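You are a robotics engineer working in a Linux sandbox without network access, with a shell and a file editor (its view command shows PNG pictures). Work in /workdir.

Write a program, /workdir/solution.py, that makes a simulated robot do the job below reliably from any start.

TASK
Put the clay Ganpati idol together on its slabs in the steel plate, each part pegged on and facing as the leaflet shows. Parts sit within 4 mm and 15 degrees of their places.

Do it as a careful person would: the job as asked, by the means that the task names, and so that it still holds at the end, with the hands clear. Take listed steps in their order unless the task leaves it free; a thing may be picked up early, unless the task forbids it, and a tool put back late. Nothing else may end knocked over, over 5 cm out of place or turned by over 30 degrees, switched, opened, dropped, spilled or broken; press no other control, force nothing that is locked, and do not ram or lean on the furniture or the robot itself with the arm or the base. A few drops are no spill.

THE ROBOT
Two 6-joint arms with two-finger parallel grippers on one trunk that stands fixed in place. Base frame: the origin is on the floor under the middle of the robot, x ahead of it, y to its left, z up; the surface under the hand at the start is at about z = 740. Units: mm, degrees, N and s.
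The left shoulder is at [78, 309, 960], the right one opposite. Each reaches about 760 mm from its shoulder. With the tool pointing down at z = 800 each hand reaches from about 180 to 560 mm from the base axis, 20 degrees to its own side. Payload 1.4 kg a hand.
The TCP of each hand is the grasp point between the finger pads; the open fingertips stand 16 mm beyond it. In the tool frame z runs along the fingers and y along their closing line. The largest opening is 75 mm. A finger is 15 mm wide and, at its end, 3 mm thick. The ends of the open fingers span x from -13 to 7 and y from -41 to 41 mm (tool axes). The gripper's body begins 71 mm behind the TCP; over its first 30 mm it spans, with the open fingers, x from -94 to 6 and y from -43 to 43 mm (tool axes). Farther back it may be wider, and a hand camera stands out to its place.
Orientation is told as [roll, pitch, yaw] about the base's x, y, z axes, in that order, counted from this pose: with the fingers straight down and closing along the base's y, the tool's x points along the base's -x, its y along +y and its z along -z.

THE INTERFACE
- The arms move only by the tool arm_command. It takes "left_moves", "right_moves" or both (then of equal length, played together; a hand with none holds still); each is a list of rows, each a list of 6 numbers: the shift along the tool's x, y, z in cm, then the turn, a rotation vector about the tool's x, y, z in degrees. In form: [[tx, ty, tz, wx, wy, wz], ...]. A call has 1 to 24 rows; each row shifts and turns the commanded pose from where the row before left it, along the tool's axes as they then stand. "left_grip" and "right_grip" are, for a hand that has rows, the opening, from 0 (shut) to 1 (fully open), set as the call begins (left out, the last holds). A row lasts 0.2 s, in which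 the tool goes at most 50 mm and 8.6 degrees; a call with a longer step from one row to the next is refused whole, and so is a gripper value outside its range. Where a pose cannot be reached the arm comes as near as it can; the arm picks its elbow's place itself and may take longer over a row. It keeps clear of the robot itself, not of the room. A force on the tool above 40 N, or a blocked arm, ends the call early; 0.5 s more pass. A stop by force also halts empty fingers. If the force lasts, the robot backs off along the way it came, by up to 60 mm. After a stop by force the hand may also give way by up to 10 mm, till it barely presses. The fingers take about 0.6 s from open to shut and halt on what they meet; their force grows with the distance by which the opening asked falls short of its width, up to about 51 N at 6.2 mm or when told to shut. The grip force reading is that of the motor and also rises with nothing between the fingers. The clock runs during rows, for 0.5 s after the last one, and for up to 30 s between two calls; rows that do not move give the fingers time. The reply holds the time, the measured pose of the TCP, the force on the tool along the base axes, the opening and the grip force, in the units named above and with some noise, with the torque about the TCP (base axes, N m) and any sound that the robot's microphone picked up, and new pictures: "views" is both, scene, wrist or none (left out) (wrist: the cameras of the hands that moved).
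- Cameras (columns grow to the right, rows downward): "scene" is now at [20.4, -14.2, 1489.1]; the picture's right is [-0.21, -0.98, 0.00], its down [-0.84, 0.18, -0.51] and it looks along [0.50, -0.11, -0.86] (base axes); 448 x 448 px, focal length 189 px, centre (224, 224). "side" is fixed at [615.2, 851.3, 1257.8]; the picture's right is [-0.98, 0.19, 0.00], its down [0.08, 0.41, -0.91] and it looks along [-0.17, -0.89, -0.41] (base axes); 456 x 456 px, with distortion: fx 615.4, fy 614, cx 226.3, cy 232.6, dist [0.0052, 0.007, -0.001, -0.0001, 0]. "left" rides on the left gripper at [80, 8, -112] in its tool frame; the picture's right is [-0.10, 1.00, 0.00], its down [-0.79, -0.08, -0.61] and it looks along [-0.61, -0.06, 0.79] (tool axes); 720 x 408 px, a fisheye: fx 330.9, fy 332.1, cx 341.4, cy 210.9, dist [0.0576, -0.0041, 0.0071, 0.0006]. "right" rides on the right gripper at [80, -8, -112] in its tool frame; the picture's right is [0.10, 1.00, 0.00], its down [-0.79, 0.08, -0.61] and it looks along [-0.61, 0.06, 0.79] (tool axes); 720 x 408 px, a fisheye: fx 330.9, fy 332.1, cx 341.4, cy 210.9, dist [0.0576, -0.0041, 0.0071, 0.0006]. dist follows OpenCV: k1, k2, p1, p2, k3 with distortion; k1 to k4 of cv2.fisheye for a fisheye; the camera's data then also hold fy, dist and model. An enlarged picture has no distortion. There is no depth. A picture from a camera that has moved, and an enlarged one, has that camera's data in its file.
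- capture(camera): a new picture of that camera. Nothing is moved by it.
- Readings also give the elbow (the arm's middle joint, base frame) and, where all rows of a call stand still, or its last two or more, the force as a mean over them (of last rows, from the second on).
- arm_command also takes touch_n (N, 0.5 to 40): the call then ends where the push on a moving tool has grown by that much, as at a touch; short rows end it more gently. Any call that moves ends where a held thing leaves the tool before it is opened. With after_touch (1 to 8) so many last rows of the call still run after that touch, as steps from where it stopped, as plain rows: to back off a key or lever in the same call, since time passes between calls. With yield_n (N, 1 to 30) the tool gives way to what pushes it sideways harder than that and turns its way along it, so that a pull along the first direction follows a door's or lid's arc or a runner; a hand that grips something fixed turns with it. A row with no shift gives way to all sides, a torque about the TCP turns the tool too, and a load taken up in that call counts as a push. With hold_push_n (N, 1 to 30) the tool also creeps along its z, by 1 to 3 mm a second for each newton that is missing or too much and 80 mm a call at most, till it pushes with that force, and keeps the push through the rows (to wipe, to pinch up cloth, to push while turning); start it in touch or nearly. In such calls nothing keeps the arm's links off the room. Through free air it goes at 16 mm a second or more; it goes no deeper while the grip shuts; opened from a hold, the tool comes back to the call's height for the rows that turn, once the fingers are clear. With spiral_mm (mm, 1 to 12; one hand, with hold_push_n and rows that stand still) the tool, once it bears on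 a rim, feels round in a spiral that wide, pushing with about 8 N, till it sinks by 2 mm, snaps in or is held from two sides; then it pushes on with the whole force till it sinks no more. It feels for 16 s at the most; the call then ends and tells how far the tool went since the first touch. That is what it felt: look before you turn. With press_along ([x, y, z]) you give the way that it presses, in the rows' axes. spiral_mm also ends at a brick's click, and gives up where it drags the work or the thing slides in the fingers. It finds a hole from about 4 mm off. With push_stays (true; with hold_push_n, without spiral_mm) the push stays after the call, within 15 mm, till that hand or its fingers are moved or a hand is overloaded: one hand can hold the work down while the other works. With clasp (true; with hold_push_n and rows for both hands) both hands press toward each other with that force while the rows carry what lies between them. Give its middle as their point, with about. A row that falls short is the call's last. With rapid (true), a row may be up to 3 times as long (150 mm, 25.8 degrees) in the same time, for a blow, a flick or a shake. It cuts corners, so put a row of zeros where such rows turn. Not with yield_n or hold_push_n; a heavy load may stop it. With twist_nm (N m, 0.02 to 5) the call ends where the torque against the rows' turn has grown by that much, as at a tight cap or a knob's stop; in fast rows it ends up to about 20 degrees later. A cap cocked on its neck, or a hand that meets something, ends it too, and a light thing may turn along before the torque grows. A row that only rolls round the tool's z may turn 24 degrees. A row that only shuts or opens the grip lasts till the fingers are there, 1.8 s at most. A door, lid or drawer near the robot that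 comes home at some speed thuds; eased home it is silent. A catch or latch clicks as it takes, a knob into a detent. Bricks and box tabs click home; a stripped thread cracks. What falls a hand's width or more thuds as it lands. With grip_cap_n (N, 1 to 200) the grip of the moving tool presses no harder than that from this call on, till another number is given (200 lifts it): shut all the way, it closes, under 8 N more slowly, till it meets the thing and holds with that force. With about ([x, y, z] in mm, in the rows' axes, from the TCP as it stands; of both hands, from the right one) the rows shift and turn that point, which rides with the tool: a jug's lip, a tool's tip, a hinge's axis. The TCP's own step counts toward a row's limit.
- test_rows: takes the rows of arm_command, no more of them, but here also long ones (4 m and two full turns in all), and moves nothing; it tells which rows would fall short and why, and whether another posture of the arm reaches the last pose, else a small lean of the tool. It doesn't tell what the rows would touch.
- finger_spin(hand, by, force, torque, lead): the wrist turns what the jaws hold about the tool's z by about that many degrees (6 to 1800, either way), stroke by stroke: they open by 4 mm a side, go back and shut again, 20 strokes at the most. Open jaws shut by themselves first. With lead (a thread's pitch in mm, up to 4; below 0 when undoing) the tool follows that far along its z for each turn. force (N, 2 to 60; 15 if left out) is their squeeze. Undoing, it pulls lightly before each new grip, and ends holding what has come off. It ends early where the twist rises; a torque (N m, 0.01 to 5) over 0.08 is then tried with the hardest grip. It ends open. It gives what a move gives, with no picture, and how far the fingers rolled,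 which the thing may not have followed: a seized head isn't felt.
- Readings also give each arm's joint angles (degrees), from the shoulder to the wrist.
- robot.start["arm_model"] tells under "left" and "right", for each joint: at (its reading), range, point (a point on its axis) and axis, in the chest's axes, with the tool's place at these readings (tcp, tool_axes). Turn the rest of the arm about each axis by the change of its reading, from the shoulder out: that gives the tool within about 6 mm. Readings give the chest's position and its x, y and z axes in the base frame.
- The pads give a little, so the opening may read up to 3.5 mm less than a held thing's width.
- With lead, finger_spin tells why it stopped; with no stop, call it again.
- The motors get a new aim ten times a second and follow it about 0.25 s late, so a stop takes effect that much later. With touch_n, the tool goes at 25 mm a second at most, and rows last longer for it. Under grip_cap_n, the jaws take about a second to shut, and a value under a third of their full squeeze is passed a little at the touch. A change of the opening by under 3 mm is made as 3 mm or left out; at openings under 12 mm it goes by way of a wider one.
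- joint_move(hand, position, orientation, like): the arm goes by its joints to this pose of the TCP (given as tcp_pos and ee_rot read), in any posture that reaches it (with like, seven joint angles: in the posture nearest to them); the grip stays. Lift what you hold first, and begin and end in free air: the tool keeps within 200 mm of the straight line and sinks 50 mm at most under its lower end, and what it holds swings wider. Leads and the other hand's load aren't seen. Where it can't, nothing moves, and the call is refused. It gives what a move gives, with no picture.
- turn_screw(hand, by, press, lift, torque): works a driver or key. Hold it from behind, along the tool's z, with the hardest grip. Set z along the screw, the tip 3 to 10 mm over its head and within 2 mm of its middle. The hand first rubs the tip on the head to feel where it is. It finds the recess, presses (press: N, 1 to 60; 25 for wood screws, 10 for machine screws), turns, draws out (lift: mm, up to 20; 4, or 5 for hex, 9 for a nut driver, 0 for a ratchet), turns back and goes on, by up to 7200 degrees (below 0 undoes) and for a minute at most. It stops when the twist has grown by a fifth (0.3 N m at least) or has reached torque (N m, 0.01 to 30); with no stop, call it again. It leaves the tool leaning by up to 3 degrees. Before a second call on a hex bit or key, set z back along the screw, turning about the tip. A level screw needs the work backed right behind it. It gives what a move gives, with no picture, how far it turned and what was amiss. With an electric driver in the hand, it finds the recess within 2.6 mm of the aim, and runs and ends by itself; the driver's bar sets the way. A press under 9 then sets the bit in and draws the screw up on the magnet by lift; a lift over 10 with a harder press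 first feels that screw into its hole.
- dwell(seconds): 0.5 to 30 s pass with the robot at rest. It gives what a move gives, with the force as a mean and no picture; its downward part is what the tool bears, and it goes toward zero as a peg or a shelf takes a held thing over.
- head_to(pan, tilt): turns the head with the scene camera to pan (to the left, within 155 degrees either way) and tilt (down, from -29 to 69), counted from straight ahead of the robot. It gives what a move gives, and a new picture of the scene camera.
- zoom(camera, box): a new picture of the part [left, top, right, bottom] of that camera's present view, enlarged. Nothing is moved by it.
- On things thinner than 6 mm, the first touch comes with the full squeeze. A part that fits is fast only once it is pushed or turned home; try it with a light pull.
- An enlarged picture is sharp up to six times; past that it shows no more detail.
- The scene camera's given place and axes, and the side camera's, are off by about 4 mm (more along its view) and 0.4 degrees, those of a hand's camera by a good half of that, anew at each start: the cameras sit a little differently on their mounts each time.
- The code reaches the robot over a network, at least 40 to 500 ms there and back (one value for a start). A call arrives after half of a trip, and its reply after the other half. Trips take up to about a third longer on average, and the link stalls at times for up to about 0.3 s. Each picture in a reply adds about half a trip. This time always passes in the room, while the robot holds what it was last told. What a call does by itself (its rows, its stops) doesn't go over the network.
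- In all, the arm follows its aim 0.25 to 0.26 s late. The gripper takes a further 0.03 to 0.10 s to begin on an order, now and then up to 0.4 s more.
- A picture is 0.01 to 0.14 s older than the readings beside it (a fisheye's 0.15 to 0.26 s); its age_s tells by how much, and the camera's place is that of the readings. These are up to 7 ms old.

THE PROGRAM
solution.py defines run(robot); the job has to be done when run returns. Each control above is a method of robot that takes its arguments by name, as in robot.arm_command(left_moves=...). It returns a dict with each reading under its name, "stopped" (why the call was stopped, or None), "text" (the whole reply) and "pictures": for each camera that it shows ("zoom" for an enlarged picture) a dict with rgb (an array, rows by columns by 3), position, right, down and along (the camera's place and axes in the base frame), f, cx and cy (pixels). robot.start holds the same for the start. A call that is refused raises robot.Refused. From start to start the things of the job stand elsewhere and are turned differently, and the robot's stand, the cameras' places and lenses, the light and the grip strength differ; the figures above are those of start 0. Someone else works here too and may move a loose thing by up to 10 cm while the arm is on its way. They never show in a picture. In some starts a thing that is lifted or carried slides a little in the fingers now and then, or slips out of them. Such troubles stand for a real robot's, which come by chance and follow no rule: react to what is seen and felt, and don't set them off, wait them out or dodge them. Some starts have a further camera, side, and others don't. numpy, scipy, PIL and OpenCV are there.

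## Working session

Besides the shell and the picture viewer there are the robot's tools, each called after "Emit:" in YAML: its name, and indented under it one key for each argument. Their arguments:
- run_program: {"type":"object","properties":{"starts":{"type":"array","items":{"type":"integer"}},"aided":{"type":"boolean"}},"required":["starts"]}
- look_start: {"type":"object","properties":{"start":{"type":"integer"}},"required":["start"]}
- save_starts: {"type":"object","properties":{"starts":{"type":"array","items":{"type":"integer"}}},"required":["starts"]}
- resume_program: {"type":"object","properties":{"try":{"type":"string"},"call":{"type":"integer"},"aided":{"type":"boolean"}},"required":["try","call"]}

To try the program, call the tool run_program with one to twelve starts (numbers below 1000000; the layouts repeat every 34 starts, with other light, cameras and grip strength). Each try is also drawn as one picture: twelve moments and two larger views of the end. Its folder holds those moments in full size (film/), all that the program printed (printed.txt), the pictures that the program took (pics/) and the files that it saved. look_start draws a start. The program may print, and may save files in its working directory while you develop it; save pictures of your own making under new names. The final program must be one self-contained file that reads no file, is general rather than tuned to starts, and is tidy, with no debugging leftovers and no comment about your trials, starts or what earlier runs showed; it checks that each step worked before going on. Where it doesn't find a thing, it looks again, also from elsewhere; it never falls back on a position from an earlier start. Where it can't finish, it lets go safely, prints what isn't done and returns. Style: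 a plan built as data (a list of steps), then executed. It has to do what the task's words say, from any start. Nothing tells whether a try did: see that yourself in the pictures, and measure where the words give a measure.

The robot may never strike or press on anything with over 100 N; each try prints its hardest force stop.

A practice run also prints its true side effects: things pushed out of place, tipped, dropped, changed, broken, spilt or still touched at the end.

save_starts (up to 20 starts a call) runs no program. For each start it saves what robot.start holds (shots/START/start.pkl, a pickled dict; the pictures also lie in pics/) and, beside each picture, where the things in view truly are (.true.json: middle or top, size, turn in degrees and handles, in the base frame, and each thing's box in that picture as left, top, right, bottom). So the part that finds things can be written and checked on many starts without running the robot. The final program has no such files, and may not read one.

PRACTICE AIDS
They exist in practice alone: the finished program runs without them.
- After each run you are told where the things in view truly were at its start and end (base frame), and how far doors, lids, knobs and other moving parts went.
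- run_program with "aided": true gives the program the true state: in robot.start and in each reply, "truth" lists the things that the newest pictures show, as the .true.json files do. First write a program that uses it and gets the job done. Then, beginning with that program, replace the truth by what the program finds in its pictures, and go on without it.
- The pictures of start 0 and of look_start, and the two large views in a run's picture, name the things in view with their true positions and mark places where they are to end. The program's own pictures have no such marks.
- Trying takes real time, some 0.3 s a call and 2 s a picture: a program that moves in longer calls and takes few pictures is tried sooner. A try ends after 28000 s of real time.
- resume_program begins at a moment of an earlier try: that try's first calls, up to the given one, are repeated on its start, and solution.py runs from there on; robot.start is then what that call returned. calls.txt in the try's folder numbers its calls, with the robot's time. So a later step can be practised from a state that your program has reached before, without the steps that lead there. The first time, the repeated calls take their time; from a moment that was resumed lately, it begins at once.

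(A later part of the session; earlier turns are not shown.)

```bash
cd /workdir && ls && wc -l src/*.py
```

```text
build.py
dev
mk.py
pics
runs
shots
solution.py
src
src_017
src_018
start0
tmp
   118 src/10_geometry.py
   111 src/20_kinematics.py
    91 src/30_camera.py
   172 src/40_solids.py
   127 src/42_shapes.py
    67 src/43_parts.py
    69 src/44_outlines.py
   179 src/46_fit.py
   146 src/48_survey.py
   125 src/49_recognise.py
    86 src/50_pegs.py
   231 src/52_room.py
   151 src/54_grasps.py
   202 src/60_arm.py
   161 src/62_routes.py
   124 src/70_moving.py
   242 src/72_looking.py
   151 src/74_handling.py
    98 src/75_seating.py
   162 src/76_job.py
   418 src/99_weights.py
  3231 total
```

```bash
cd /workdir && cat src/10_geometry.py src/20_kinematics.py src/40_solids.py
```

```text
import base64
import contextlib
import copy
import functools
import itertools
import lzma
import re
from collections import Counter
from dataclasses import dataclass

import cv2
import numpy as np
from scipy import ndimage, sparse
from scipy.optimize import least_squares, linear_sum_assignment
from scipy.spatial import cKDTree
from scipy.spatial.distance import cdist
from scipy.spatial.transform import Rotation
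from scipy.special import expit

HANDS = ('left', 'right')
OTHER = {'left': 'right', 'right': 'left'}
SIDE = {'left': 1, 'right': -1}
X, Y, Z = np.eye(3)
TABLE = 740.0
RANDOM = np.random.default_rng(0)


class Trouble(Exception):
    """A step did not work out; the message tells what was seen or felt."""


class OutOfReach(Trouble):
    """The robot can't follow a way that was planned for it."""


class Upset(Trouble):
    """Something has happened that may have disturbed the idol."""


class Lost(Trouble):
    """A part was sought all over the table in vain."""


# ======================================================================== geometry

def norm(v):
    return np.sqrt(np.einsum('...i,...i', v, v))


def unit(v):
    v = np.asarray(v, float)
    return v / (norm(v)[..., None] + 1e-12)


def turn(vector):
    """Rotation matrices from rotation vectors in degrees."""
    vector = np.radians(vector)
    return Rotation.from_rotvec(vector.reshape(-1, 3)).as_matrix().reshape(vector.shape + (3,))


def rot(axis, degrees):
    return turn(unit(axis) * np.asarray(degrees, float)[..., None])


def rotvec(R):
    return np.degrees(Rotation.from_matrix(R.reshape(-1, 3, 3)).as_rotvec()).reshape(R.shape[:-1])


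def angle(a, b):
    return np.degrees(np.arccos(np.clip(np.einsum('...i,...i', unit(a), unit(b)), -1, 1)))


def pose(R=np.eye(3), p=(0, 0, 0)):
    R, p = np.asarray(R, float), np.asarray(p, float)
    T = np.zeros(np.broadcast_shapes(R.shape[:-2], p.shape[:-1]) + (4, 4))
    T[..., :3, :3], T[..., :3, 3], T[..., 3, 3] = R, p, 1
    return T


def inv(T):
    R = np.swapaxes(T[..., :3, :3], -1, -2)
    return pose(R, -(R @ T[..., :3, 3:])[..., 0])


def apply(T, points):
    """Points (3,) or (n, 3) carried by one pose or by a stack of poses."""
    points = np.asarray(points, float)
    if points.ndim == 1:
        return T[..., :3, :3] @ points + T[..., :3, 3]
    return points @ np.swapaxes(T[..., :3, :3], -1, -2) + T[..., None, :3, 3]


def shifted(T, by):
    return pose(T[..., :3, :3], T[..., :3, 3] + np.asarray(by, float))


def nudge(x):
    """The pose of a small turn x[:3] (degrees) and a shift x[3:]."""
    return pose(turn(x[..., :3]), x[..., 3:6])


def frame(z, x):
    """Axes with the given z, and with x as near to the given one as that allows."""
    z = unit(z)
    y = unit(np.cross(z, x))
    return np.stack([np.cross(y, z), y, np.broadcast_to(z, y.shape)], -1)


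def bearing(azimuth, elevation):
    a, e = np.broadcast_arrays(np.radians(azimuth), np.radians(elevation))
    return np.stack([np.cos(e) * np.cos(a), np.cos(e) * np.sin(a), np.sin(e)], -1)


def between(A, B, share):
    """Poses on the straight way from A to B."""
    share = np.asarray(share, float)[..., None]
    return pose(A[:3, :3] @ turn(rotvec(A[:3, :3].T @ B[:3, :3]) * share), A[:3, 3] + (B[:3, 3] - A[:3, 3]) * share)

# ======================================================================== kinematics

SHOULDER = {'left': np.array([60.0, 300.0, 960.0]), 'right': np.array([60.0, -300.0, 960.0])}
JOINTS = ((2, (0, 0, 0)), (1, (20, 0, 0)), (1, (0, 0, 264)), (1, (245, 0, 60)), (2, (74, 0, 0)), (0, (0, 0, 0)))
LIMITS = np.array([[-148, 148], [-88, 118], [2, 175], [-88, 88], [-88, 88], [-118, 118.0]])
FLANGE = pose([[0, 0, 1], [0, 1, 0], [-1, 0, 0]], (166.3, 0, -44))
DOWN = np.diag([-1.0, 1.0, -1.0])
LINK_MASSES = ((1, (0, 0, 132), 1.5), (2, (130, 0, 50), 1.0), (3, (50, 0, 20), 0.45), (4, (10, 0, 0), 0.4),
               (5, (70, 0, 0), 0.7))
HOME_JOINTS = np.array([0, 11, 109, 60, 0, 0.0])


def link_frames(hand, q):
    """Frames of the six links and of the tool for joint angles (..., 6)."""
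    q = np.radians(np.asarray(q, float) - [0, 0, 90, 0, 0, 0])
    T, frames = pose(p=SHOULDER[hand]), []
    for k, (axis, offset) in enumerate(JOINTS):
        J = pose(p=np.broadcast_to(offset, q.shape[:-1] + (3,)))
        i, j = (axis + 1) % 3, (axis + 2) % 3
        J[..., i, i] = J[..., j, j] = np.cos(q[..., k])
        J[..., j, i] = np.sin(q[..., k])
        J[..., i, j] = -J[..., j, i]
        T = T @ J
        frames.append(T)
    return frames + [T @ FLANGE]


def fk(hand, q):
    return link_frames(hand, q)[-1]


def ik(hand, T):
    """Joint angles for tool poses (..., 4, 4), and how many degrees they keep from the nearest limit."""
    R, p = T[..., :3, :3], T[..., :3, 3]
    w = p - 166.3 * R[..., 2] - 44 * R[..., 0] - SHOULDER[hand]
    q1 = np.arctan2(w[..., 1], w[..., 0])
    M = R @ FLANGE[:3, :3].T
    c, s = np.cos(q1)[..., None], np.sin(q1)[..., None]
    n0, n1, n2 = c * M[..., 0, :] + s * M[..., 1, :], c * M[..., 1, :] - s * M[..., 0, :], M[..., 2, :]
    q5 = np.arcsin(np.clip(n1[..., 0], -1, 1))
    q6 = np.arctan2(-n1[..., 2], n1[..., 1])
    pitch = np.arctan2(-n2[..., 0], n0[..., 0])
    r = np.hypot(w[..., 0], w[..., 1]) - 20 - 74 * np.cos(pitch)
    h = w[..., 2] + 74 * np.sin(pitch)
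    upper, fore = 264.0, np.hypot(245, 60)
    cos_bend = (r * r + h * h - upper ** 2 - fore ** 2) / (2 * upper * fore)
    bend = np.arccos(np.clip(cos_bend, -1, 1))
    q2 = np.arctan2(r, h) - np.arctan2(fore * np.sin(bend), upper + fore * np.cos(bend))
    q3 = bend + np.arctan2(60, 245)
    q4 = (pitch - q2 - q3 + 1.5 * np.pi) % (2 * np.pi) - np.pi
    q = np.degrees(np.stack([q1, q2, q3, q4, q5, q6], -1))
    margin = np.minimum(q - LIMITS[:, 0], LIMITS[:, 1] - q).min(-1)
    stretch = np.where(cos_bend < 1, np.degrees(bend) - 12, -12 - 100 * (cos_bend - 1))
    return q, np.minimum(margin, stretch)


def sag(hand, q):
    """How far the links hang off their motors' angles under their own weight, in degrees."""
    frames = link_frames(hand, q)
    torque = np.zeros(np.shape(q))
    for link, centre, mass in LINK_MASSES:
        for j in range(link + 1):
            lever = apply(frames[link], centre) - frames[j][..., :3, 3]
            axis = frames[j][..., :3, JOINTS[j][0]]
            torque[..., j] += 0.00981 * mass * (lever[..., 0] * axis[..., 1] - lever[..., 1] * axis[..., 0])
    return (torque * [0, 0.059, 0.025, 0.40, 0.50, 0] + np.tanh(torque / 0.05) * [0, 0, 0, 0.10, 0.11, 0]
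            + (q - HOME_JOINTS) * [0, 0.0037, 0.0052, 0.0039, 0.0022, 0] + [0, -0.56, 0.08, 0.23, 0, 0])


def backlash(lag):
    """How far the links trail their motors, from how far the motors trail their command."""
    return np.clip(lag, -0.4, 0.4) * [-0.38, -0.07, 0, 0, 0, 0] + np.tanh(lag / 0.05) * [0, 0, 0, 0, 0.03, -0.07]


def read_pose(reply, hand):
    R = Rotation.from_euler('xyz', reply[hand + '_ee_rot'], degrees=True).as_matrix() @ DOWN
    return pose(R, reply[hand + '_tcp_pos'])


class ArmModel:
    """Where an arm truly is. Its errors: six joint zeros, a shift of the shoulder, the seat of the camera."""
    SPREAD = np.array([0.5, 0.35, 0.4, 2.4, 2.0, 2.5, 1.3, 1.3, 1.3, 0.12, 0.12, 0.12, 1.3, 1.3, 3.4])

    def __init__(self, hand, nominal_mount):
        self.hand, self.nominal_mount = hand, nominal_mount
        self.set(np.zeros(15))

    def set(self, errors):
        self.errors, self.zeros = errors, errors[:6]
        home = fk(self.hand, [HOME_JOINTS, HOME_JOINTS + self.zeros])[:, :3, 3]
        self.shift = errors[6:9] + home[0] - home[1] + [0, 1.1 * SIDE[self.hand], 1.5]
        self.mount = self.nominal_mount @ nudge(errors[9:])

    def links(self, q):
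        return [shifted(T, self.shift) for T in link_frames(self.hand, q)]

    def tool(self, q):
        """The tool's pose at true joint angles."""
        return shifted(fk(self.hand, q), self.shift)

    def motors(self, q):
        """What the motors read at true joint angles."""
        return q - self.zeros - sag(self.hand, q - self.zeros)

    def solve(self, T):
        """True joint angles for true tool poses, and the margin that the motors then keep from their limits."""
        q, margin = ik(self.hand, shifted(T, -self.shift))
        motors = q - self.zeros
        limit = np.minimum(motors - LIMITS[:, 0], LIMITS[:, 1] - motors).min(-1)
        return q, np.minimum(np.minimum(limit, motors[..., 2] - 26), margin + 2)

# ======================================================================== solids, told by their distance from points p

def egg(p, centre, radii):
    q = (p - centre) / radii + 1e-6
    return norm(q) * (norm(q) - 1) / norm(q / radii)


def limb(p, *joints):
    """A chain of rounded cones through joints (x, y, z, radius)."""
    gaps = []
    for a, b in zip(np.array(joints, float), np.array(joints[1:], float)):
        along = b - a
        share = np.clip((p - a[:3]) @ along[:3] / (along[:3] @ along[:3]), 0, 1)
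        gaps.append(norm(p - a[:3] - share[..., None] * along[:3]) - a[3] - share * along[3])
    return np.min(gaps, 0)


def rounded(edge, *gaps):
    """What lies within all of the given faces, which stand square to each other, with rounded edges."""
    q = np.stack(np.broadcast_arrays(*gaps), -1) + edge
    return norm(np.maximum(q, 0)) + np.minimum(q.max(-1), 0) - edge


def block(p, centre, half, edge=0.0):
    return rounded(edge, *np.moveaxis(abs(p - centre) - half, -1, 0))


def outline(u, v, corners):
    """Distance in a plane from a polygon."""
    q, gaps, inside = np.stack([u, v], -1), [], False
    for a, b in zip(np.array(corners, float), np.roll(corners, -1, 0).astype(float)):
        along = b - a
        share = np.clip((q - a) @ along / (along @ along), 0, 1)
        gaps.append(norm(q - a - share[..., None] * along))
        inside = inside ^ (((a[1] > v) != (b[1] > v)) & (u < a[0] + along[0] * (v - a[1]) / (along[1] + 1e-9)))
    return np.where(inside, -1, 1) * np.min(gaps, 0)


def lathe(p, *profile):
    """A solid turned about z, from its (radius, z) profile."""
    return outline(np.hypot(p[..., 0], p[..., 1]), p[..., 2], [*profile, (-50, profile[-1][1]), (-50, profile[0][1])])


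def blend(width, first, *others):
    for other in others:
        first = np.minimum(first, other) - np.maximum(width - abs(first - other), 0) ** 2 / (4 * width)
    return first


def trim(width, *gaps):
    return -blend(width, *(-gap for gap in gaps))


def union(*gaps):
    return np.min(np.broadcast_arrays(*gaps), 0)


def mirror(p, axis):
    return np.where(axis > 0, abs(p), p)


class Grid:
    """A shape's distances sampled between two corners and a margin round them."""

    def __init__(self, shape, low, high, step, margin):
        self.shape, self.step, self.low = shape, step, np.array(low, float) - margin
        xs, ys, zs = map(np.arange, self.low, np.add(high, margin + step), [step] * 3)
        layer = np.stack(np.meshgrid(0.0, ys, zs, indexing='ij'), -1)[0]
        self.grid = np.array([shape(layer + x * X) for x in xs], np.float32)
        self.last = np.array(self.grid.shape) - 1

    def distance(self, p):
        cell = (p - self.low) / self.step
        within = np.clip(cell, 0, self.last)
        gap = ndimage.map_coordinates(self.grid, within.reshape(-1, 3).T, order=1).reshape(p.shape[:-1])
        return np.where(gap > 0, np.hypot(gap, norm(cell - within) * self.step), gap)


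class Solid(Grid):
    """A finely sampled shape with points and normals on its skin."""

    def __init__(self, shape, low, high, step):
        super().__init__(shape, low, high, step, 8)
        self.surroundings = Grid(shape, low, high, 5, 70)
        points = self.low + step * np.argwhere(abs(self.grid) < 0.52 * step)
        for _ in range(2):
            points = points - self.slope(points) * shape(points)[:, None]
        self.points, self.normals = points, self.slope(points)
        self.pairs = cKDTree(points).query_pairs(1.55 * step, output_type='ndarray').T
        self.centre = (points.min(0) + points.max(0)) / 2
        self.radius = norm(points - self.centre).max()

    def slope(self, p):
        return unit(np.stack([self.shape(p + 0.2 * axis) - self.shape(p - 0.2 * axis) for axis in np.eye(3)], -1))

    def distance(self, p):
        gap = super().distance(p)
        gap[gap > 8] = self.surroundings.distance(p[gap > 8])
        return gap

    def crossed(self, starts, ways, far, within):
        """Whether rays come nearer to the solid than within, from just past their starts up to a distance."""
        middle = np.einsum('ij,ij->i', self.centre - starts, ways)
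        chord = (self.radius + within) ** 2 - norm(self.centre - starts) ** 2 + middle ** 2
        half = np.sqrt(np.maximum(chord, 0))
        at, end = np.maximum(middle - half, 1), np.minimum(middle + half, far)
        hit, going = np.zeros(len(starts), bool), np.flatnonzero(at < end)
        while len(going):
            cell = (starts[going] + at[going, None] * ways[going] - self.low) / self.step
            inner = np.clip(np.rint(cell), 0, self.last)
            gap = self.grid[tuple(inner.astype(int).T)]
            hit[going] = gap < within
            at[going] += np.maximum(np.maximum(gap, norm(cell - inner) * self.step) - within, 2 * self.step)
            going = going[~hit[going] & (at[going] < end[going])]
        return hit

    def rim(self, eye, spacing):
        """Points and normals, about spacing apart, where the skin turns away from an eye and is not hidden by itself."""
        facing = np.einsum('ij,ij->i', self.normals, eye - self.points)
        a, b = self.pairs[:, (facing[self.pairs[0]] > 0) != (facing[self.pairs[1]] > 0)]
        share = (facing[a] / (facing[a] - facing[b]))[:, None]
        points = self.points[a] + share * (self.points[b] - self.points[a])
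        normals = self.normals[a] + share * (self.normals[b] - self.normals[a])
        ways, ahead = unit(eye - points), unit(eye - self.centre)
        cells = np.rint((points - np.outer(points @ ahead, ahead)) / spacing) @ [1, 1009, 1000003]
        bulges = np.einsum('ij,ij->i', self.points[b] - self.points[a], ways) * (facing[b] - facing[a]) > 0
        chosen = np.flatnonzero(bulges)[np.unique(cells[bulges], return_index=True)[1]]
        points, normals, ways = points[chosen], unit(normals[chosen]), ways[chosen]
        seen = ~self.crossed(points + 0.4 * normals, ways, np.inf, -0.3 - self.step / 2)
        return points[seen], normals[seen]


@dataclass(eq=False)
class Body:
    """A solid at a pose."""
    solid: Solid
    T: np.ndarray

    @property
    def centre(self):
        return apply(self.T, self.solid.centre)

    @property
    def radius(self):
        return self.solid.radius

    def distance(self, points):
        return self.solid.distance((points - self.T[:3, 3]) @ self.T[:3, :3])

    def looms(self, eye):
        """The angle from its middle within which it lies for an eye."""
        share = self.solid.radius / norm(self.centre - eye)
        return np.degrees(np.arcsin(share)) if share < 1 else 180

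    def hides(self, points, eye, within=0.8):
        R, p = self.T[:3, :3], self.T[:3, 3]
        return self.solid.crossed((points - p) @ R, unit(eye - points) @ R, norm(eye - points) - 35, within)

    def rim(self, eye, others=(), spacing=1.5, view=None):
        """Its outline from an eye as far as the others leave it in view: points, and normals square to the sight."""
        points, normals = self.solid.rim(apply(inv(self.T), eye), spacing)
        points, normals = apply(self.T, points), normals @ self.T[:3, :3].T
        if view:
            seen = view.covers(view.project(points))
            points, normals = points[seen], normals[seen]
        for other in others:
            apart = angle(other.centre - eye, self.centre - eye)
            if other is not self and apart < self.looms(eye) + other.looms(eye):
                seen = ~other.hides(points, eye)
                points, normals = points[seen], normals[seen]
        ways = unit(eye - points)
        return points, unit(normals - ways * np.einsum('ij,ij->i', normals, ways)[:, None])
```

```bash
cd /workdir && cat src/42_shapes.py src/43_parts.py src/52_room.py
```

```text
# ======================================================================== the parts' shapes, upright and facing -y

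def peg(p, foot, radius=2.5, height=11):
    return lathe(p - foot, (radius, -4), (radius, height - 3.5), (0.4 * radius, height))


def belly(p):
    clay = trim(3, egg(p, (0, 0, -8.5), (27.7, 27.8, 28.1)), p[..., 2] - 15.0, -28 - p[..., 2])
    return union(clay, peg(p, (0, 0, 16.2), 2.5, 11.3))


def chest(p):
    p = mirror(p, X)
    body = blend(4, egg(p, (0, -0.7, -9.2), (28.5, 22.0, 26.8)), limb(p, (0, 1.0, -3.0, 14.6), (34, 1.5, -1.3, 13.0)))
    clay = trim(3, body, p[..., 0] - 40.7, p[..., 2] - 8.9, -21 - p[..., 2])
    return union(clay, peg(p, (32.2, 1.5, 10.3)), peg(p, (0, -0.5, 10.3)))


def right_leg(p):
    thigh = limb(p, (-4.8, 21.7, -4.9, 12.7), (-18.7, -13.1, -4.8, 14.2))
    shin = limb(p, (-15.9, -13.8, -5.7, 12.8), (11.9, -23.9, -8.2, 9.2))
    foot = limb(p, (17.3, -24.9, -9.1, 8.1), (25.4, -29.4, -5.3, 6.7), (29.8, -30.4, -1.9, 2.9))
    clay = trim(3, blend(2, thigh, shin, foot), p[..., 2] - 7.1, -17 - p[..., 2])
    return union(clay, peg(p, (-14.2, -0.1, 6.0)))


def left_leg(p):
    return right_leg(p * [-1, 1, 1])


def blessing_arm(p):
    upper = limb(p, (-2.0, 11.0, -15.6, 9.8), (5.5, 21.4, 14.3, 10.3))
    fore = limb(p, (-0.9, 7.1, -16.2, 9.9), (0.9, -18.6, -16.7, 9.1))
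    palm = egg(p, (1.2, -25.9, -9.8), (9.2, 4.8, 12.6))
    fingers = block(p, (1.0, -27.6, 0.0), (8.5, 2.4, 8.5), 2)
    return trim(2, blend(2, upper, fore, palm, fingers), p[..., 0] - 11.3, -24 - p[..., 2])


def open_arm(p):
    upper = limb(p, (4.5, 19.2, -15.3, 9.8), (-3.1, 29.8, 14.2, 10.3))
    fore = limb(p, (3.5, 16.0, -15.9, 10.2), (1.7, -10.6, -16.6, 9.0))
    palm = trim(2, egg(p, (1.4, -29.3, -16.9), (11.4, 13.9, 9.2)), p[..., 2] + 15.2)
    clay = trim(2, blend(2, upper, fore, palm), -9.0 - p[..., 0], -24 - p[..., 2])
    return union(clay, peg(p, (1.5, -30.7, -15.7), 1.8, 10.5))


def bolster(p):
    p = mirror(p, X)
    roll = blend(2, limb(p, (0, 0, -1.0, 11.6), (11.7, 0, -1.0, 12.2)), egg(p, (23.7, 0, -0.8), (1.8, 2, 2)))
    return trim(2, roll, -21 / 2 - p[..., 2])


def ear(p):
    root = limb(p, (-13.2, 0, -22, 7.8), (-13.8, 0, 6.0, 6.8))
    flap = rounded(2, egg(p * [1, 0, 1], (2.7, 0, 0.3), (19.2, 20, 21.8)), abs(p[..., 1]) - 2.5)
    return trim(2, blend(2, root, flap), -22 - p[..., 2])


def head(p):
    p = mirror(p, X)
    skull = blend(3, egg(p, (0, 2.1, -8.2), (22.6, 23.9, 25.9)), egg(p, (8.7, -8.2, 3.1), (9.5, 10.0, 9.5)))
    clay = trim(3, skull, -19.4 - p[..., 1], p[..., 2] - 15.0, -27 - p[..., 2])
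    tusk = limb(p, (12.9, -11.7, -17.2, 3.7), (16.6, -24.3, -20.3, 1.8))
    mark = block(p, (0, -17.5, 5.1), (0.9, 2.2, 3.6))
    side = np.maximum(p[..., 0], abs(p[..., 2] + 10.9))
    socket = outline(side, p[..., 1], [(-9, -25), (2.7, -25), (2.7, -19), (6, -15), (6, -12), (-9, -12)])
    return union(np.maximum(clay, -socket), tusk, mark, peg(p, (0, 2.1, 14.9)))


def trunk(p):
    nose = limb(p, (0.1, -7.4, 1.4, 9.7), (-0.1, -13.7, -15.4, 8.5), (1.0, -17.1, -28.9, 7.5),
                (5.8, -19.1, -40.7, 6.4), (15.9, -20.1, -44.8, 5.3), (23.3, -20.0, -38.9, 4.3))
    x, y, z = np.moveaxis(p @ rot(X, -20), -1, 0)
    square_peg = outline(np.maximum(abs(x), abs(z)), y, [(-9, -3), (2.6, -3), (2.6, 12.6), (1, 15.5), (-9, 15.5)])
    return union(trim(2, nose, p[..., 1]), square_peg)


def crown(p):
    return lathe(p, (21.6, -22), (21.8, -12.9), (17.7, -11), (18.2, -5.2), (13.3, -2), (13.6, 2.5), (8.0, 7.5),
                 (7.6, 11.0), (3.1, 15.2), (1.1, 21.3))


def modak(p):
    return lathe(p, (13 / 2, -11), (9.5, -7.8), (9.6, -1.7), (6.2, 4.4), (1.2, 10.8))


def mouse(p):
    body = egg(p, (4.6, 0.7, -2.3), (14.2, 9.2, 10.6))
    snout = limb(p, (-7.7, 0.7, 2.9, 6.6), (-18.3, 0.7, 3.8, 2.2))
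    ears = egg(mirror(p - (0, 0.7, 0), Y), (-6.6, 4.8, 8.8), (1.1, 2.7, 3.1))
    tail = limb(p, (16.7, 0.8, -6.3, 2), (20.2, -2.5, -7.4, 1.4), (16.4, -7.1, -7.2, 1.3), (8.8, -8.7, -7.3, 1.5))
    return trim(1, union(blend(3, body, snout), ears, tail), -19 / 2 - p[..., 2])


def halo(p):
    p = mirror(p, X)
    disc = rounded(3, np.hypot(p[..., 0], p[..., 2] - 27.6) - 52.1, abs(p[..., 1] - 0.4) - 5.1)
    stem = outline(p[..., 0], p[..., 2], [(-30, -79), (23.8, -79), (24.0, -58.6), (17.2, -15), (-30, -15)])
    return blend(3, disc, rounded(3, stem, abs(p[..., 1]) - 7.6))


def slabs(p):
    """The two slabs with their pegs; z counts from the table."""
    half = mirror(p, X)
    x, y, z = np.moveaxis(half, -1, 0)
    upper = rounded(7.6, rounded(20.2, x - 85.7, abs(y - 7.4) - 60.8), abs(z - 19) - 8)
    lower = rounded(6.6, rounded(20.3, x - 100.2, abs(y + 5.0) - 85.1), abs(z - 8.1) - 6.7)
    return union(upper, lower, peg(half, (56.4, 43.7, 27.0)), peg(half, (13.1, 53.7, 27.3)), peg(half, (0, 10.4, 27.4)),
                 peg(half, (52.4, -25.9, 27.6)), peg(p, (40.4, -72.3, 12.4)))


# ======================================================================== the gripper's shapes, in the tool's axes

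def finger(p):
    """A finger whose pad lies at y = 0."""
    x, y, z = np.moveaxis(p, -1, 0)
    side = outline(x, z, [(7.0, 16.0), (-4.0, 16.0), (-47.0, -29.0), (-66.0, -44.0), (-85, -50), (-94, -53), (-94, -62),
                          (7.0, -62)])
    back = outline(y, z, [(0, 16), (3.0, 16), (6.5, -8), (22.0, -52), (22.0, -62), (0, -62)])
    return rounded(0.3, side, back)


def wrist(p):
    """The gripper's body with its camera."""
    motor = rounded(3, np.hypot(p[..., 0] + 44, p[..., 1]) - 29, abs(p[..., 2] + 135) - 52)
    return union(block(p, (-44, 0, -74), (50, 44, 12), 2), motor, block(p, (-80, 0, -97), (12, 20, 12), 2),
                 limb(p, (-20, 0, -123, 5), (88, 0, -123, 5)), block(p, (88, 0, -122), (17, 22, 17), 5))
# ======================================================================== the kinds of parts, and their places

@dataclass(frozen=True)
class Kind:
    """A shape within two corners, the place where it takes its peg, and the turns about z that leave it alike."""
    shape: object
    low: tuple
    high: tuple
    hole: tuple
    alike: int = 1
    way_in: tuple = (0, 0, -1)

    def solid(self):
        return Solid(self.shape, self.low, self.high, float(np.clip(norm(np.subtract(self.high, self.low)) / 140, 0.6, 1.3)))


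ROUND = 24
SLABS = Kind(slabs, (-101, -91, 0), (101, 81, 40), (0, 0, 0))
BOLSTER = Kind(bolster, (-26, -13, -11), (26, 13, 12), (0, 0, -9.7), 2)
BELLY = Kind(belly, (-28, -28, -28), (28, 28, 28), (0, 0, -27.8), ROUND)
RIGHT_LEG = Kind(right_leg, (-34, -35, -17), (34, 35, 18), (-14.6, -13, -15.8))
LEFT_LEG = Kind(left_leg, (-34, -35, -17), (34, 35, 18), (14.6, -13, -15.8))
CHEST = Kind(chest, (-41, -23, -21), (41, 22, 22), (0, -0.5, -20.5))
BLESSING_ARM = Kind(blessing_arm, (-13, -32, -24), (12, 32, 25), (1.2, -2.8, -23))
OPEN_ARM = Kind(open_arm, (-10, -44, -24), (15, 41, 25), (1.35, 5, -23))
HEAD = Kind(head, (-23, -27, -27), (23, 27, 27), (0, 2.1, -26.5))
TRUNK = Kind(trunk, (-10, -26, -51), (28, 16, 12), (0, 0, 0), way_in=tuple(bearing(90, -20)))
EAR = Kind(ear, (-22, -8, -22), (23, 8, 23), (-13.6, 0, -22.7))
CROWN = Kind(crown, (-22, -22, -22), (22, 22, 22), (0, 0, -21.5), ROUND)
MOUSE = Kind(mouse, (-21, -11, -10), (22, 11, 12), (2.3, 0.6, -9.2))
MODAK = Kind(modak, (-10, -10, -11), (10, 10, 11), (0, 0, -11.8), ROUND)
HALO = Kind(halo, (-53, -8, -79), (53, 8, 80), (0, 0, -79))
FINGER = Kind(finger, (-95, 0, -63), (8, 23, 17), (0, 0, 0))
WRIST = Kind(wrist, (-96, -45, -190), (106, 45, -60), (0, 0, 0))


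@dataclass(frozen=True)
class Step:
    """A part goes on a peg of another: the peg's foot in that one's axes, its length, and the part's turn on it."""
    name: str
    kind: Kind
    on: str
    peg: tuple
    length: float
    yaw: float = 0.0


PLAN = [
    Step('right bolster', BOLSTER, 'slabs', (-56.4, 43.7, 27.0), 11.0),
    Step('left bolster', BOLSTER, 'slabs', (56.4, 43.7, 27.0), 11.0),
    Step('belly', BELLY, 'slabs', (0, 10.4, 27.0), 11.4),
    Step('right leg', RIGHT_LEG, 'slabs', (-52.4, -25.9, 27.0), 11.6),
    Step('left leg', LEFT_LEG, 'slabs', (52.4, -25.9, 27.0), 11.6),
    Step('mouse', MOUSE, 'slabs', (40.4, -72.3, 14.8), 8.6),
    Step('chest', CHEST, 'belly', (0, 0, 15.0), 12.5),
    Step('blessing arm', BLESSING_ARM, 'right leg', (-14.2, -0.1, 7.1), 10.0),
    Step('open-handed arm', OPEN_ARM, 'left leg', (14.2, -0.1, 7.1), 10.0),
    Step('head', HEAD, 'chest', (0, -0.5, 8.9), 12.4),
    Step('trunk', TRUNK, 'head', (0, -19.4, -10.9), 15.5),
    Step('right ear', EAR, 'chest', (-32.2, 1.5, 8.9), 12.4, 180),
    Step('left ear', EAR, 'chest', (32.2, 1.5, 8.9), 12.4),
    Step('crown', CROWN, 'head', (0, 2.1, 15.0), 11.0),
    Step('modak', MODAK, 'open-handed arm', (1.5, -30.7, -15.2), 10.0),
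    Step('halo', HALO, 'slabs', (0, 53.7, 27.0), 11.3),
]
STEPS = {step.name: step for step in PLAN}

# ======================================================================== keeping clear of things

ROOMY = 16.0
EFFORT = np.array([1.2, 1.2, 1, 0.6, 0.5, 0.3])
UPPER_ARM = np.linspace([0, 0, 60, 50], [0, 0, 264, 50], 5)
FOREARM = np.linspace([20, 0, 50, 45], [245, 0, 60, 45], 6)
WRIST_MOTORS = np.array([[-44, 0, -215, 42], [-95, 0, -195, 45.0]])
TABLE_TOP = Box.standing((600, 0), (1200, 3000), 0, TABLE)
WALL = Box(pose(p=(500, -950, 1000)), np.array([1000, 200, 1000]))


def robot_body(p):
    """What the robot keeps its hands out of: its trunk, its shoulders and its head."""
    p = mirror(p, Y)
    return union(block(p, (0, 0, 551), (163, 430, 302)), limb(p, (60, 300, 700, 50), (60, 300, 900, 50)),
                 block(p, (0, 0, 1200), (110, 150, 400)))


@dataclass(eq=False)
class Balls:
    """An obstacle made of balls (x, y, z, radius)."""
    balls: np.ndarray

    def __post_init__(self):
        self.centre = self.balls[:, :3].mean(0)
        self.radius = (norm(self.balls[:, :3] - self.centre) + self.balls[:, 3]).max()

    def distance(self, points):
        return (cdist(points, self.balls[:, :3]) - self.balls[:, 3]).min(1)


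class Padded:
    """An obstacle with a margin round it."""

    def __init__(self, thing, margin):
        self.thing, self.margin, self.centre, self.radius = thing, margin, thing.centre, thing.radius + margin

    def distance(self, points):
        return self.thing.distance(points) - self.margin


def thinned(points, count):
    return points[np.random.default_rng(0).permutation(len(points))[:count]]


@functools.cache
def balls_round(solid, slack, growth=0.0):
    """A few balls that cover a solid. They stand out by slack, and by more with the distance from its origin."""
    cells = thinned(np.argwhere(solid.grid < -0.4), 60000)
    centres, depth = solid.low + cells * solid.step, -solid.grid[tuple(cells.T)]
    ridge = depth > ndimage.maximum_filter(-solid.grid, 3)[tuple(cells.T)] - 0.7 * solid.step
    balls = thinned(np.c_[centres, depth + slack + growth * norm(centres)][ridge], 2000)
    skin = thinned(solid.points, 6000)
    covers = np.array([norm(skin - ball[:3]) < ball[3] for ball in balls])
    gains, left, chosen = covers.sum(1), np.ones(len(skin), bool), []
    while gains.max() > 2:
        chosen.append(gains.argmax())
        gains -= covers[:, left & covers[chosen[-1]]].sum(1)
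        left &= ~covers[chosen[-1]]
    return balls[chosen]


def carried(T, balls):
    centres = balls[..., :3] @ np.swapaxes(T[..., :3, :3], -1, -2) + T[..., None, :3, 3]
    return np.concatenate([centres, np.broadcast_to(balls[..., 3:], (*centres.shape[:-1], 1))], -1)


def finger_balls(gap, fine=True):
    """The fingers in the tool's axes, for one opening or for many."""
    finger = balls_round(FINGER.solid, 0.4 if fine else 5, 0.05) + np.multiply.outer(gap, [[0, 0.5, 0, 0]])
    return np.concatenate([finger, finger * [1, -1, 1, 1]], -2)


def wrist_balls(fine=True):
    return np.r_[balls_round(WRIST.solid, 3 if fine else 10), WRIST_MOTORS]


def link_balls(links):
    return np.concatenate([carried(links[1], UPPER_ARM), carried(links[2], FOREARM)], -2)


def hand_bodies(tool, gap):
    finger = pose(p=(0, gap / 2, 0))
    return [Body(WRIST.solid, tool), Body(FINGER.solid, tool @ finger),
            Body(FINGER.solid, tool @ np.diag([1.0, -1, 1, 1]) @ finger)]


def clearance(obstacles, balls, most=ROOMY):
    """The least gap between obstacles and each set of balls (..., n, 4), up to a most."""
    centres, radii = np.ascontiguousarray(balls[..., :3]).reshape(-1, 3), balls[..., 3].ravel()
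    gaps = np.full(len(radii), float(most))
    low, high = (centres - radii[:, None]).min(0, initial=1e4), (centres + radii[:, None]).max(0, initial=-1e4)
    for obstacle in obstacles:
        if norm(np.clip(obstacle.centre, low, high) - obstacle.centre) < obstacle.radius + most:
            near = np.flatnonzero(norm(centres - obstacle.centre) - radii < obstacle.radius + most)
            gaps[near] = np.minimum(gaps[near], obstacle.distance(centres[near]) - radii[near])
    return gaps.reshape(balls.shape[:-1]).min(-1)


class Room:
    """What is known of the things on the table."""

    def __init__(self, base, boards, furniture):
        self.boards, self.furniture, self.loose, self.seated = boards, furniture, [], {'slabs': Piece(SLABS, base)}

    @property
    def base(self):
        return self.seated['slabs'].T

    @property
    def levels(self):
        """What a part may lie on."""
        return self.boards + [Box(self.base @ pose(p=(0, y, 0)), np.array(half))
                              for y, half in ((-5, (98, 83, 15)), (7.4, (83, 58, 27)))]

    @property
    def rim(self):
        """The steel plate's rim."""
        return Balls(carried(self.base, np.c_[141 * bearing(np.arange(0, 360, 4), 0) + 7 * Z, np.full(90, 10)]))

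    def pieces(self, *without):
        return [piece for piece in (*self.seated.values(), *self.loose) if piece not in without]

    def obstacles(self, *without):
        """The ground counts as a little lower than it is, since a fingertip may touch it."""
        ground = [Box(shifted(box.T, -1.5 * Z), box.half) for box in (TABLE_TOP, *self.boards)]
        return [WALL, self.rim, *ground, *self.furniture,
                *(piece if piece.sure or piece.radius > 35 else Balls(np.array([[*piece.centre, piece.radius + 2]]))
                  for piece in self.pieces(*without))]

    def on_table(self, points):
        """Whether a part may lie at points."""
        ahead = points[..., 0] - self.base[0, 3]
        return (ahead > -240) & (ahead < 360) & (abs(points[..., 1] + 100) < 680) & (self.furniture[-1].distance(points) > -10)

    def in_plate(self, points, margin=0.0):
        return norm((points - self.base[:3, 3])[..., :2]) < 150 + margin

    def move(self, by):
        for thing in (*self.boards, *self.furniture, *self.pieces()):
            thing.T = by @ thing.T

    def move_idol(self, base):
        by = base @ inv(self.base)
        for piece in self.seated.values():
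            piece.T = by @ piece.T

    def level(self):
        """Sets the idol back onto the table; an arm's reckoning has it a little off."""
        self.move_idol(pose(frame(Z, self.base[:3, 0]), (*self.base[:2, 3], TABLE)))

    def seat(self, step):
        """Where a part belongs: on its peg as that stands, square to the slabs unless its own peg is square."""
        bearer = self.seated[step.on].T if step.on in self.seated else self.seat(STEPS[step.on])
        axes = (bearer if step.kind is TRUNK else self.base)[:3, :3] @ rot(Z, step.yaw)
        return pose(axes, apply(bearer, step.peg) - axes @ step.kind.hole)

    def place(self, step):
        """Where the leaflet has a part, counted from the slabs."""
        bearer = self.place(STEPS[step.on]) if step.on in STEPS else self.base
        axes = self.base[:3, :3] @ rot(Z, step.yaw)
        return pose(axes, apply(bearer, step.peg) - axes @ step.kind.hole)

    def astray(self, step, piece):
        """By how many mm a part, or what it is to bear, is off the step's place, and by how many degrees."""
        place = self.place(step)
        turns = alike_poses(step.kind, piece.T, 2)
        T = turns[norm(rotvec((turns @ inv(place))[:, :3, :3])).argmin()]
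        points = np.array([step.kind.solid.centre, *(other.peg + other.kind.solid.centre * (other.kind is TRUNK)
                                                     for other in PLAN if other.on == step.name)])
        turned = angle(T[:3, 2], place[:3, 2]) if step.kind.alike == ROUND else norm(rotvec((T @ inv(place))[:3, :3]))
        return norm(apply(T, points) - apply(place, points)).max(), turned

    def way_out(self, piece):
        """The way in which to lift a loose part: up, unless it hangs on its peg."""
        for step in PLAN:
            seat, hole = self.seat(step), piece.kind.hole
            if step.kind is piece.kind and norm(apply(piece.T, hole) - apply(seat, hole)) < step.length:
                return -seat[:3, :3] @ step.kind.way_in
        return Z

    def free_spots(self, piece, keep_off):
        """Level places on the table or a board with room for a part and a hand, well spread."""
        grid = np.stack(np.meshgrid(np.arange(-150, 100, 12) + self.base[0, 3], np.arange(-600, 400, 12), TABLE), -1)
        spots, radius = grid.reshape(-1, 3), min(piece.radius, 45)
        levels = level_at(self.boards, spots[:, None] + (radius + 6) * bearing(np.arange(0, 360, 45), 0))
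        spots = np.c_[spots[:, :2], levels[:, 0]][np.ptp(levels, axis=1) == 0]
        spots = spots[~self.in_plate(spots, 10 + radius)]
        probes = np.c_[spots + 10 * Z, np.full(len(spots), radius)][:, None]
        gaps = clearance([*self.furniture, *self.pieces(piece), *keep_off], probes, 45) - abs(spots[:, 1] + 50) / 100
        chosen = []
        while len(chosen) < 14 and gaps.max(initial=0) > 12:
            chosen.append(spots[gaps.argmax()])
            gaps[norm(spots - chosen[-1]) < 60] = 0
        return np.reshape(chosen, (-1, 3))


def joint_line(a, b):
    return np.linspace(a, b, int(norm((b - a) * EFFORT) / 1.6) + 2)[1:]


def find_path(start, goal, free, hints, tries=250):
    """The corners of a way through free joint angles, found by two trees that grow toward each other."""
    def grow(tree, target):
        branch = min(tree, key=lambda branch: norm(branch[-1] - target))
        line = joint_line(branch[-1], target)
        reached = np.argmin(np.r_[free(line), False])
        if reached == len(line) or reached > 4:
            tree.append([*branch, line[-1] if reached == len(line) else line[reached - 3]])
        return reached == len(line)

    trees = [[[start]], [[goal]]]
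    if grow(trees[0], goal):
        return [start, goal]
    for tree, targets in zip(trees, hints):
        for target in targets:
            grow(tree, target)
    for k in range(tries):
        mine, other = trees[k % 2], trees[1 - k % 2]
        if k > 1:
            grow(mine, np.clip(start + RANDOM.random() * (goal - start) + RANDOM.normal(0, 12 + k / 5, 6), *LIMITS.T))
        if grow(other, mine[-1][-1]):
            corners = trees[0][-1] + trees[1][-1][-2::-1]
            path = [start]
            while len(corners) > 1:
                corners = corners[next(n for n in range(len(corners) - 1, 0, -1)
                                       if n == 1 or free(joint_line(corners[0], corners[n])).all()):]
                path.append(corners[0])
            return path
    return None
```

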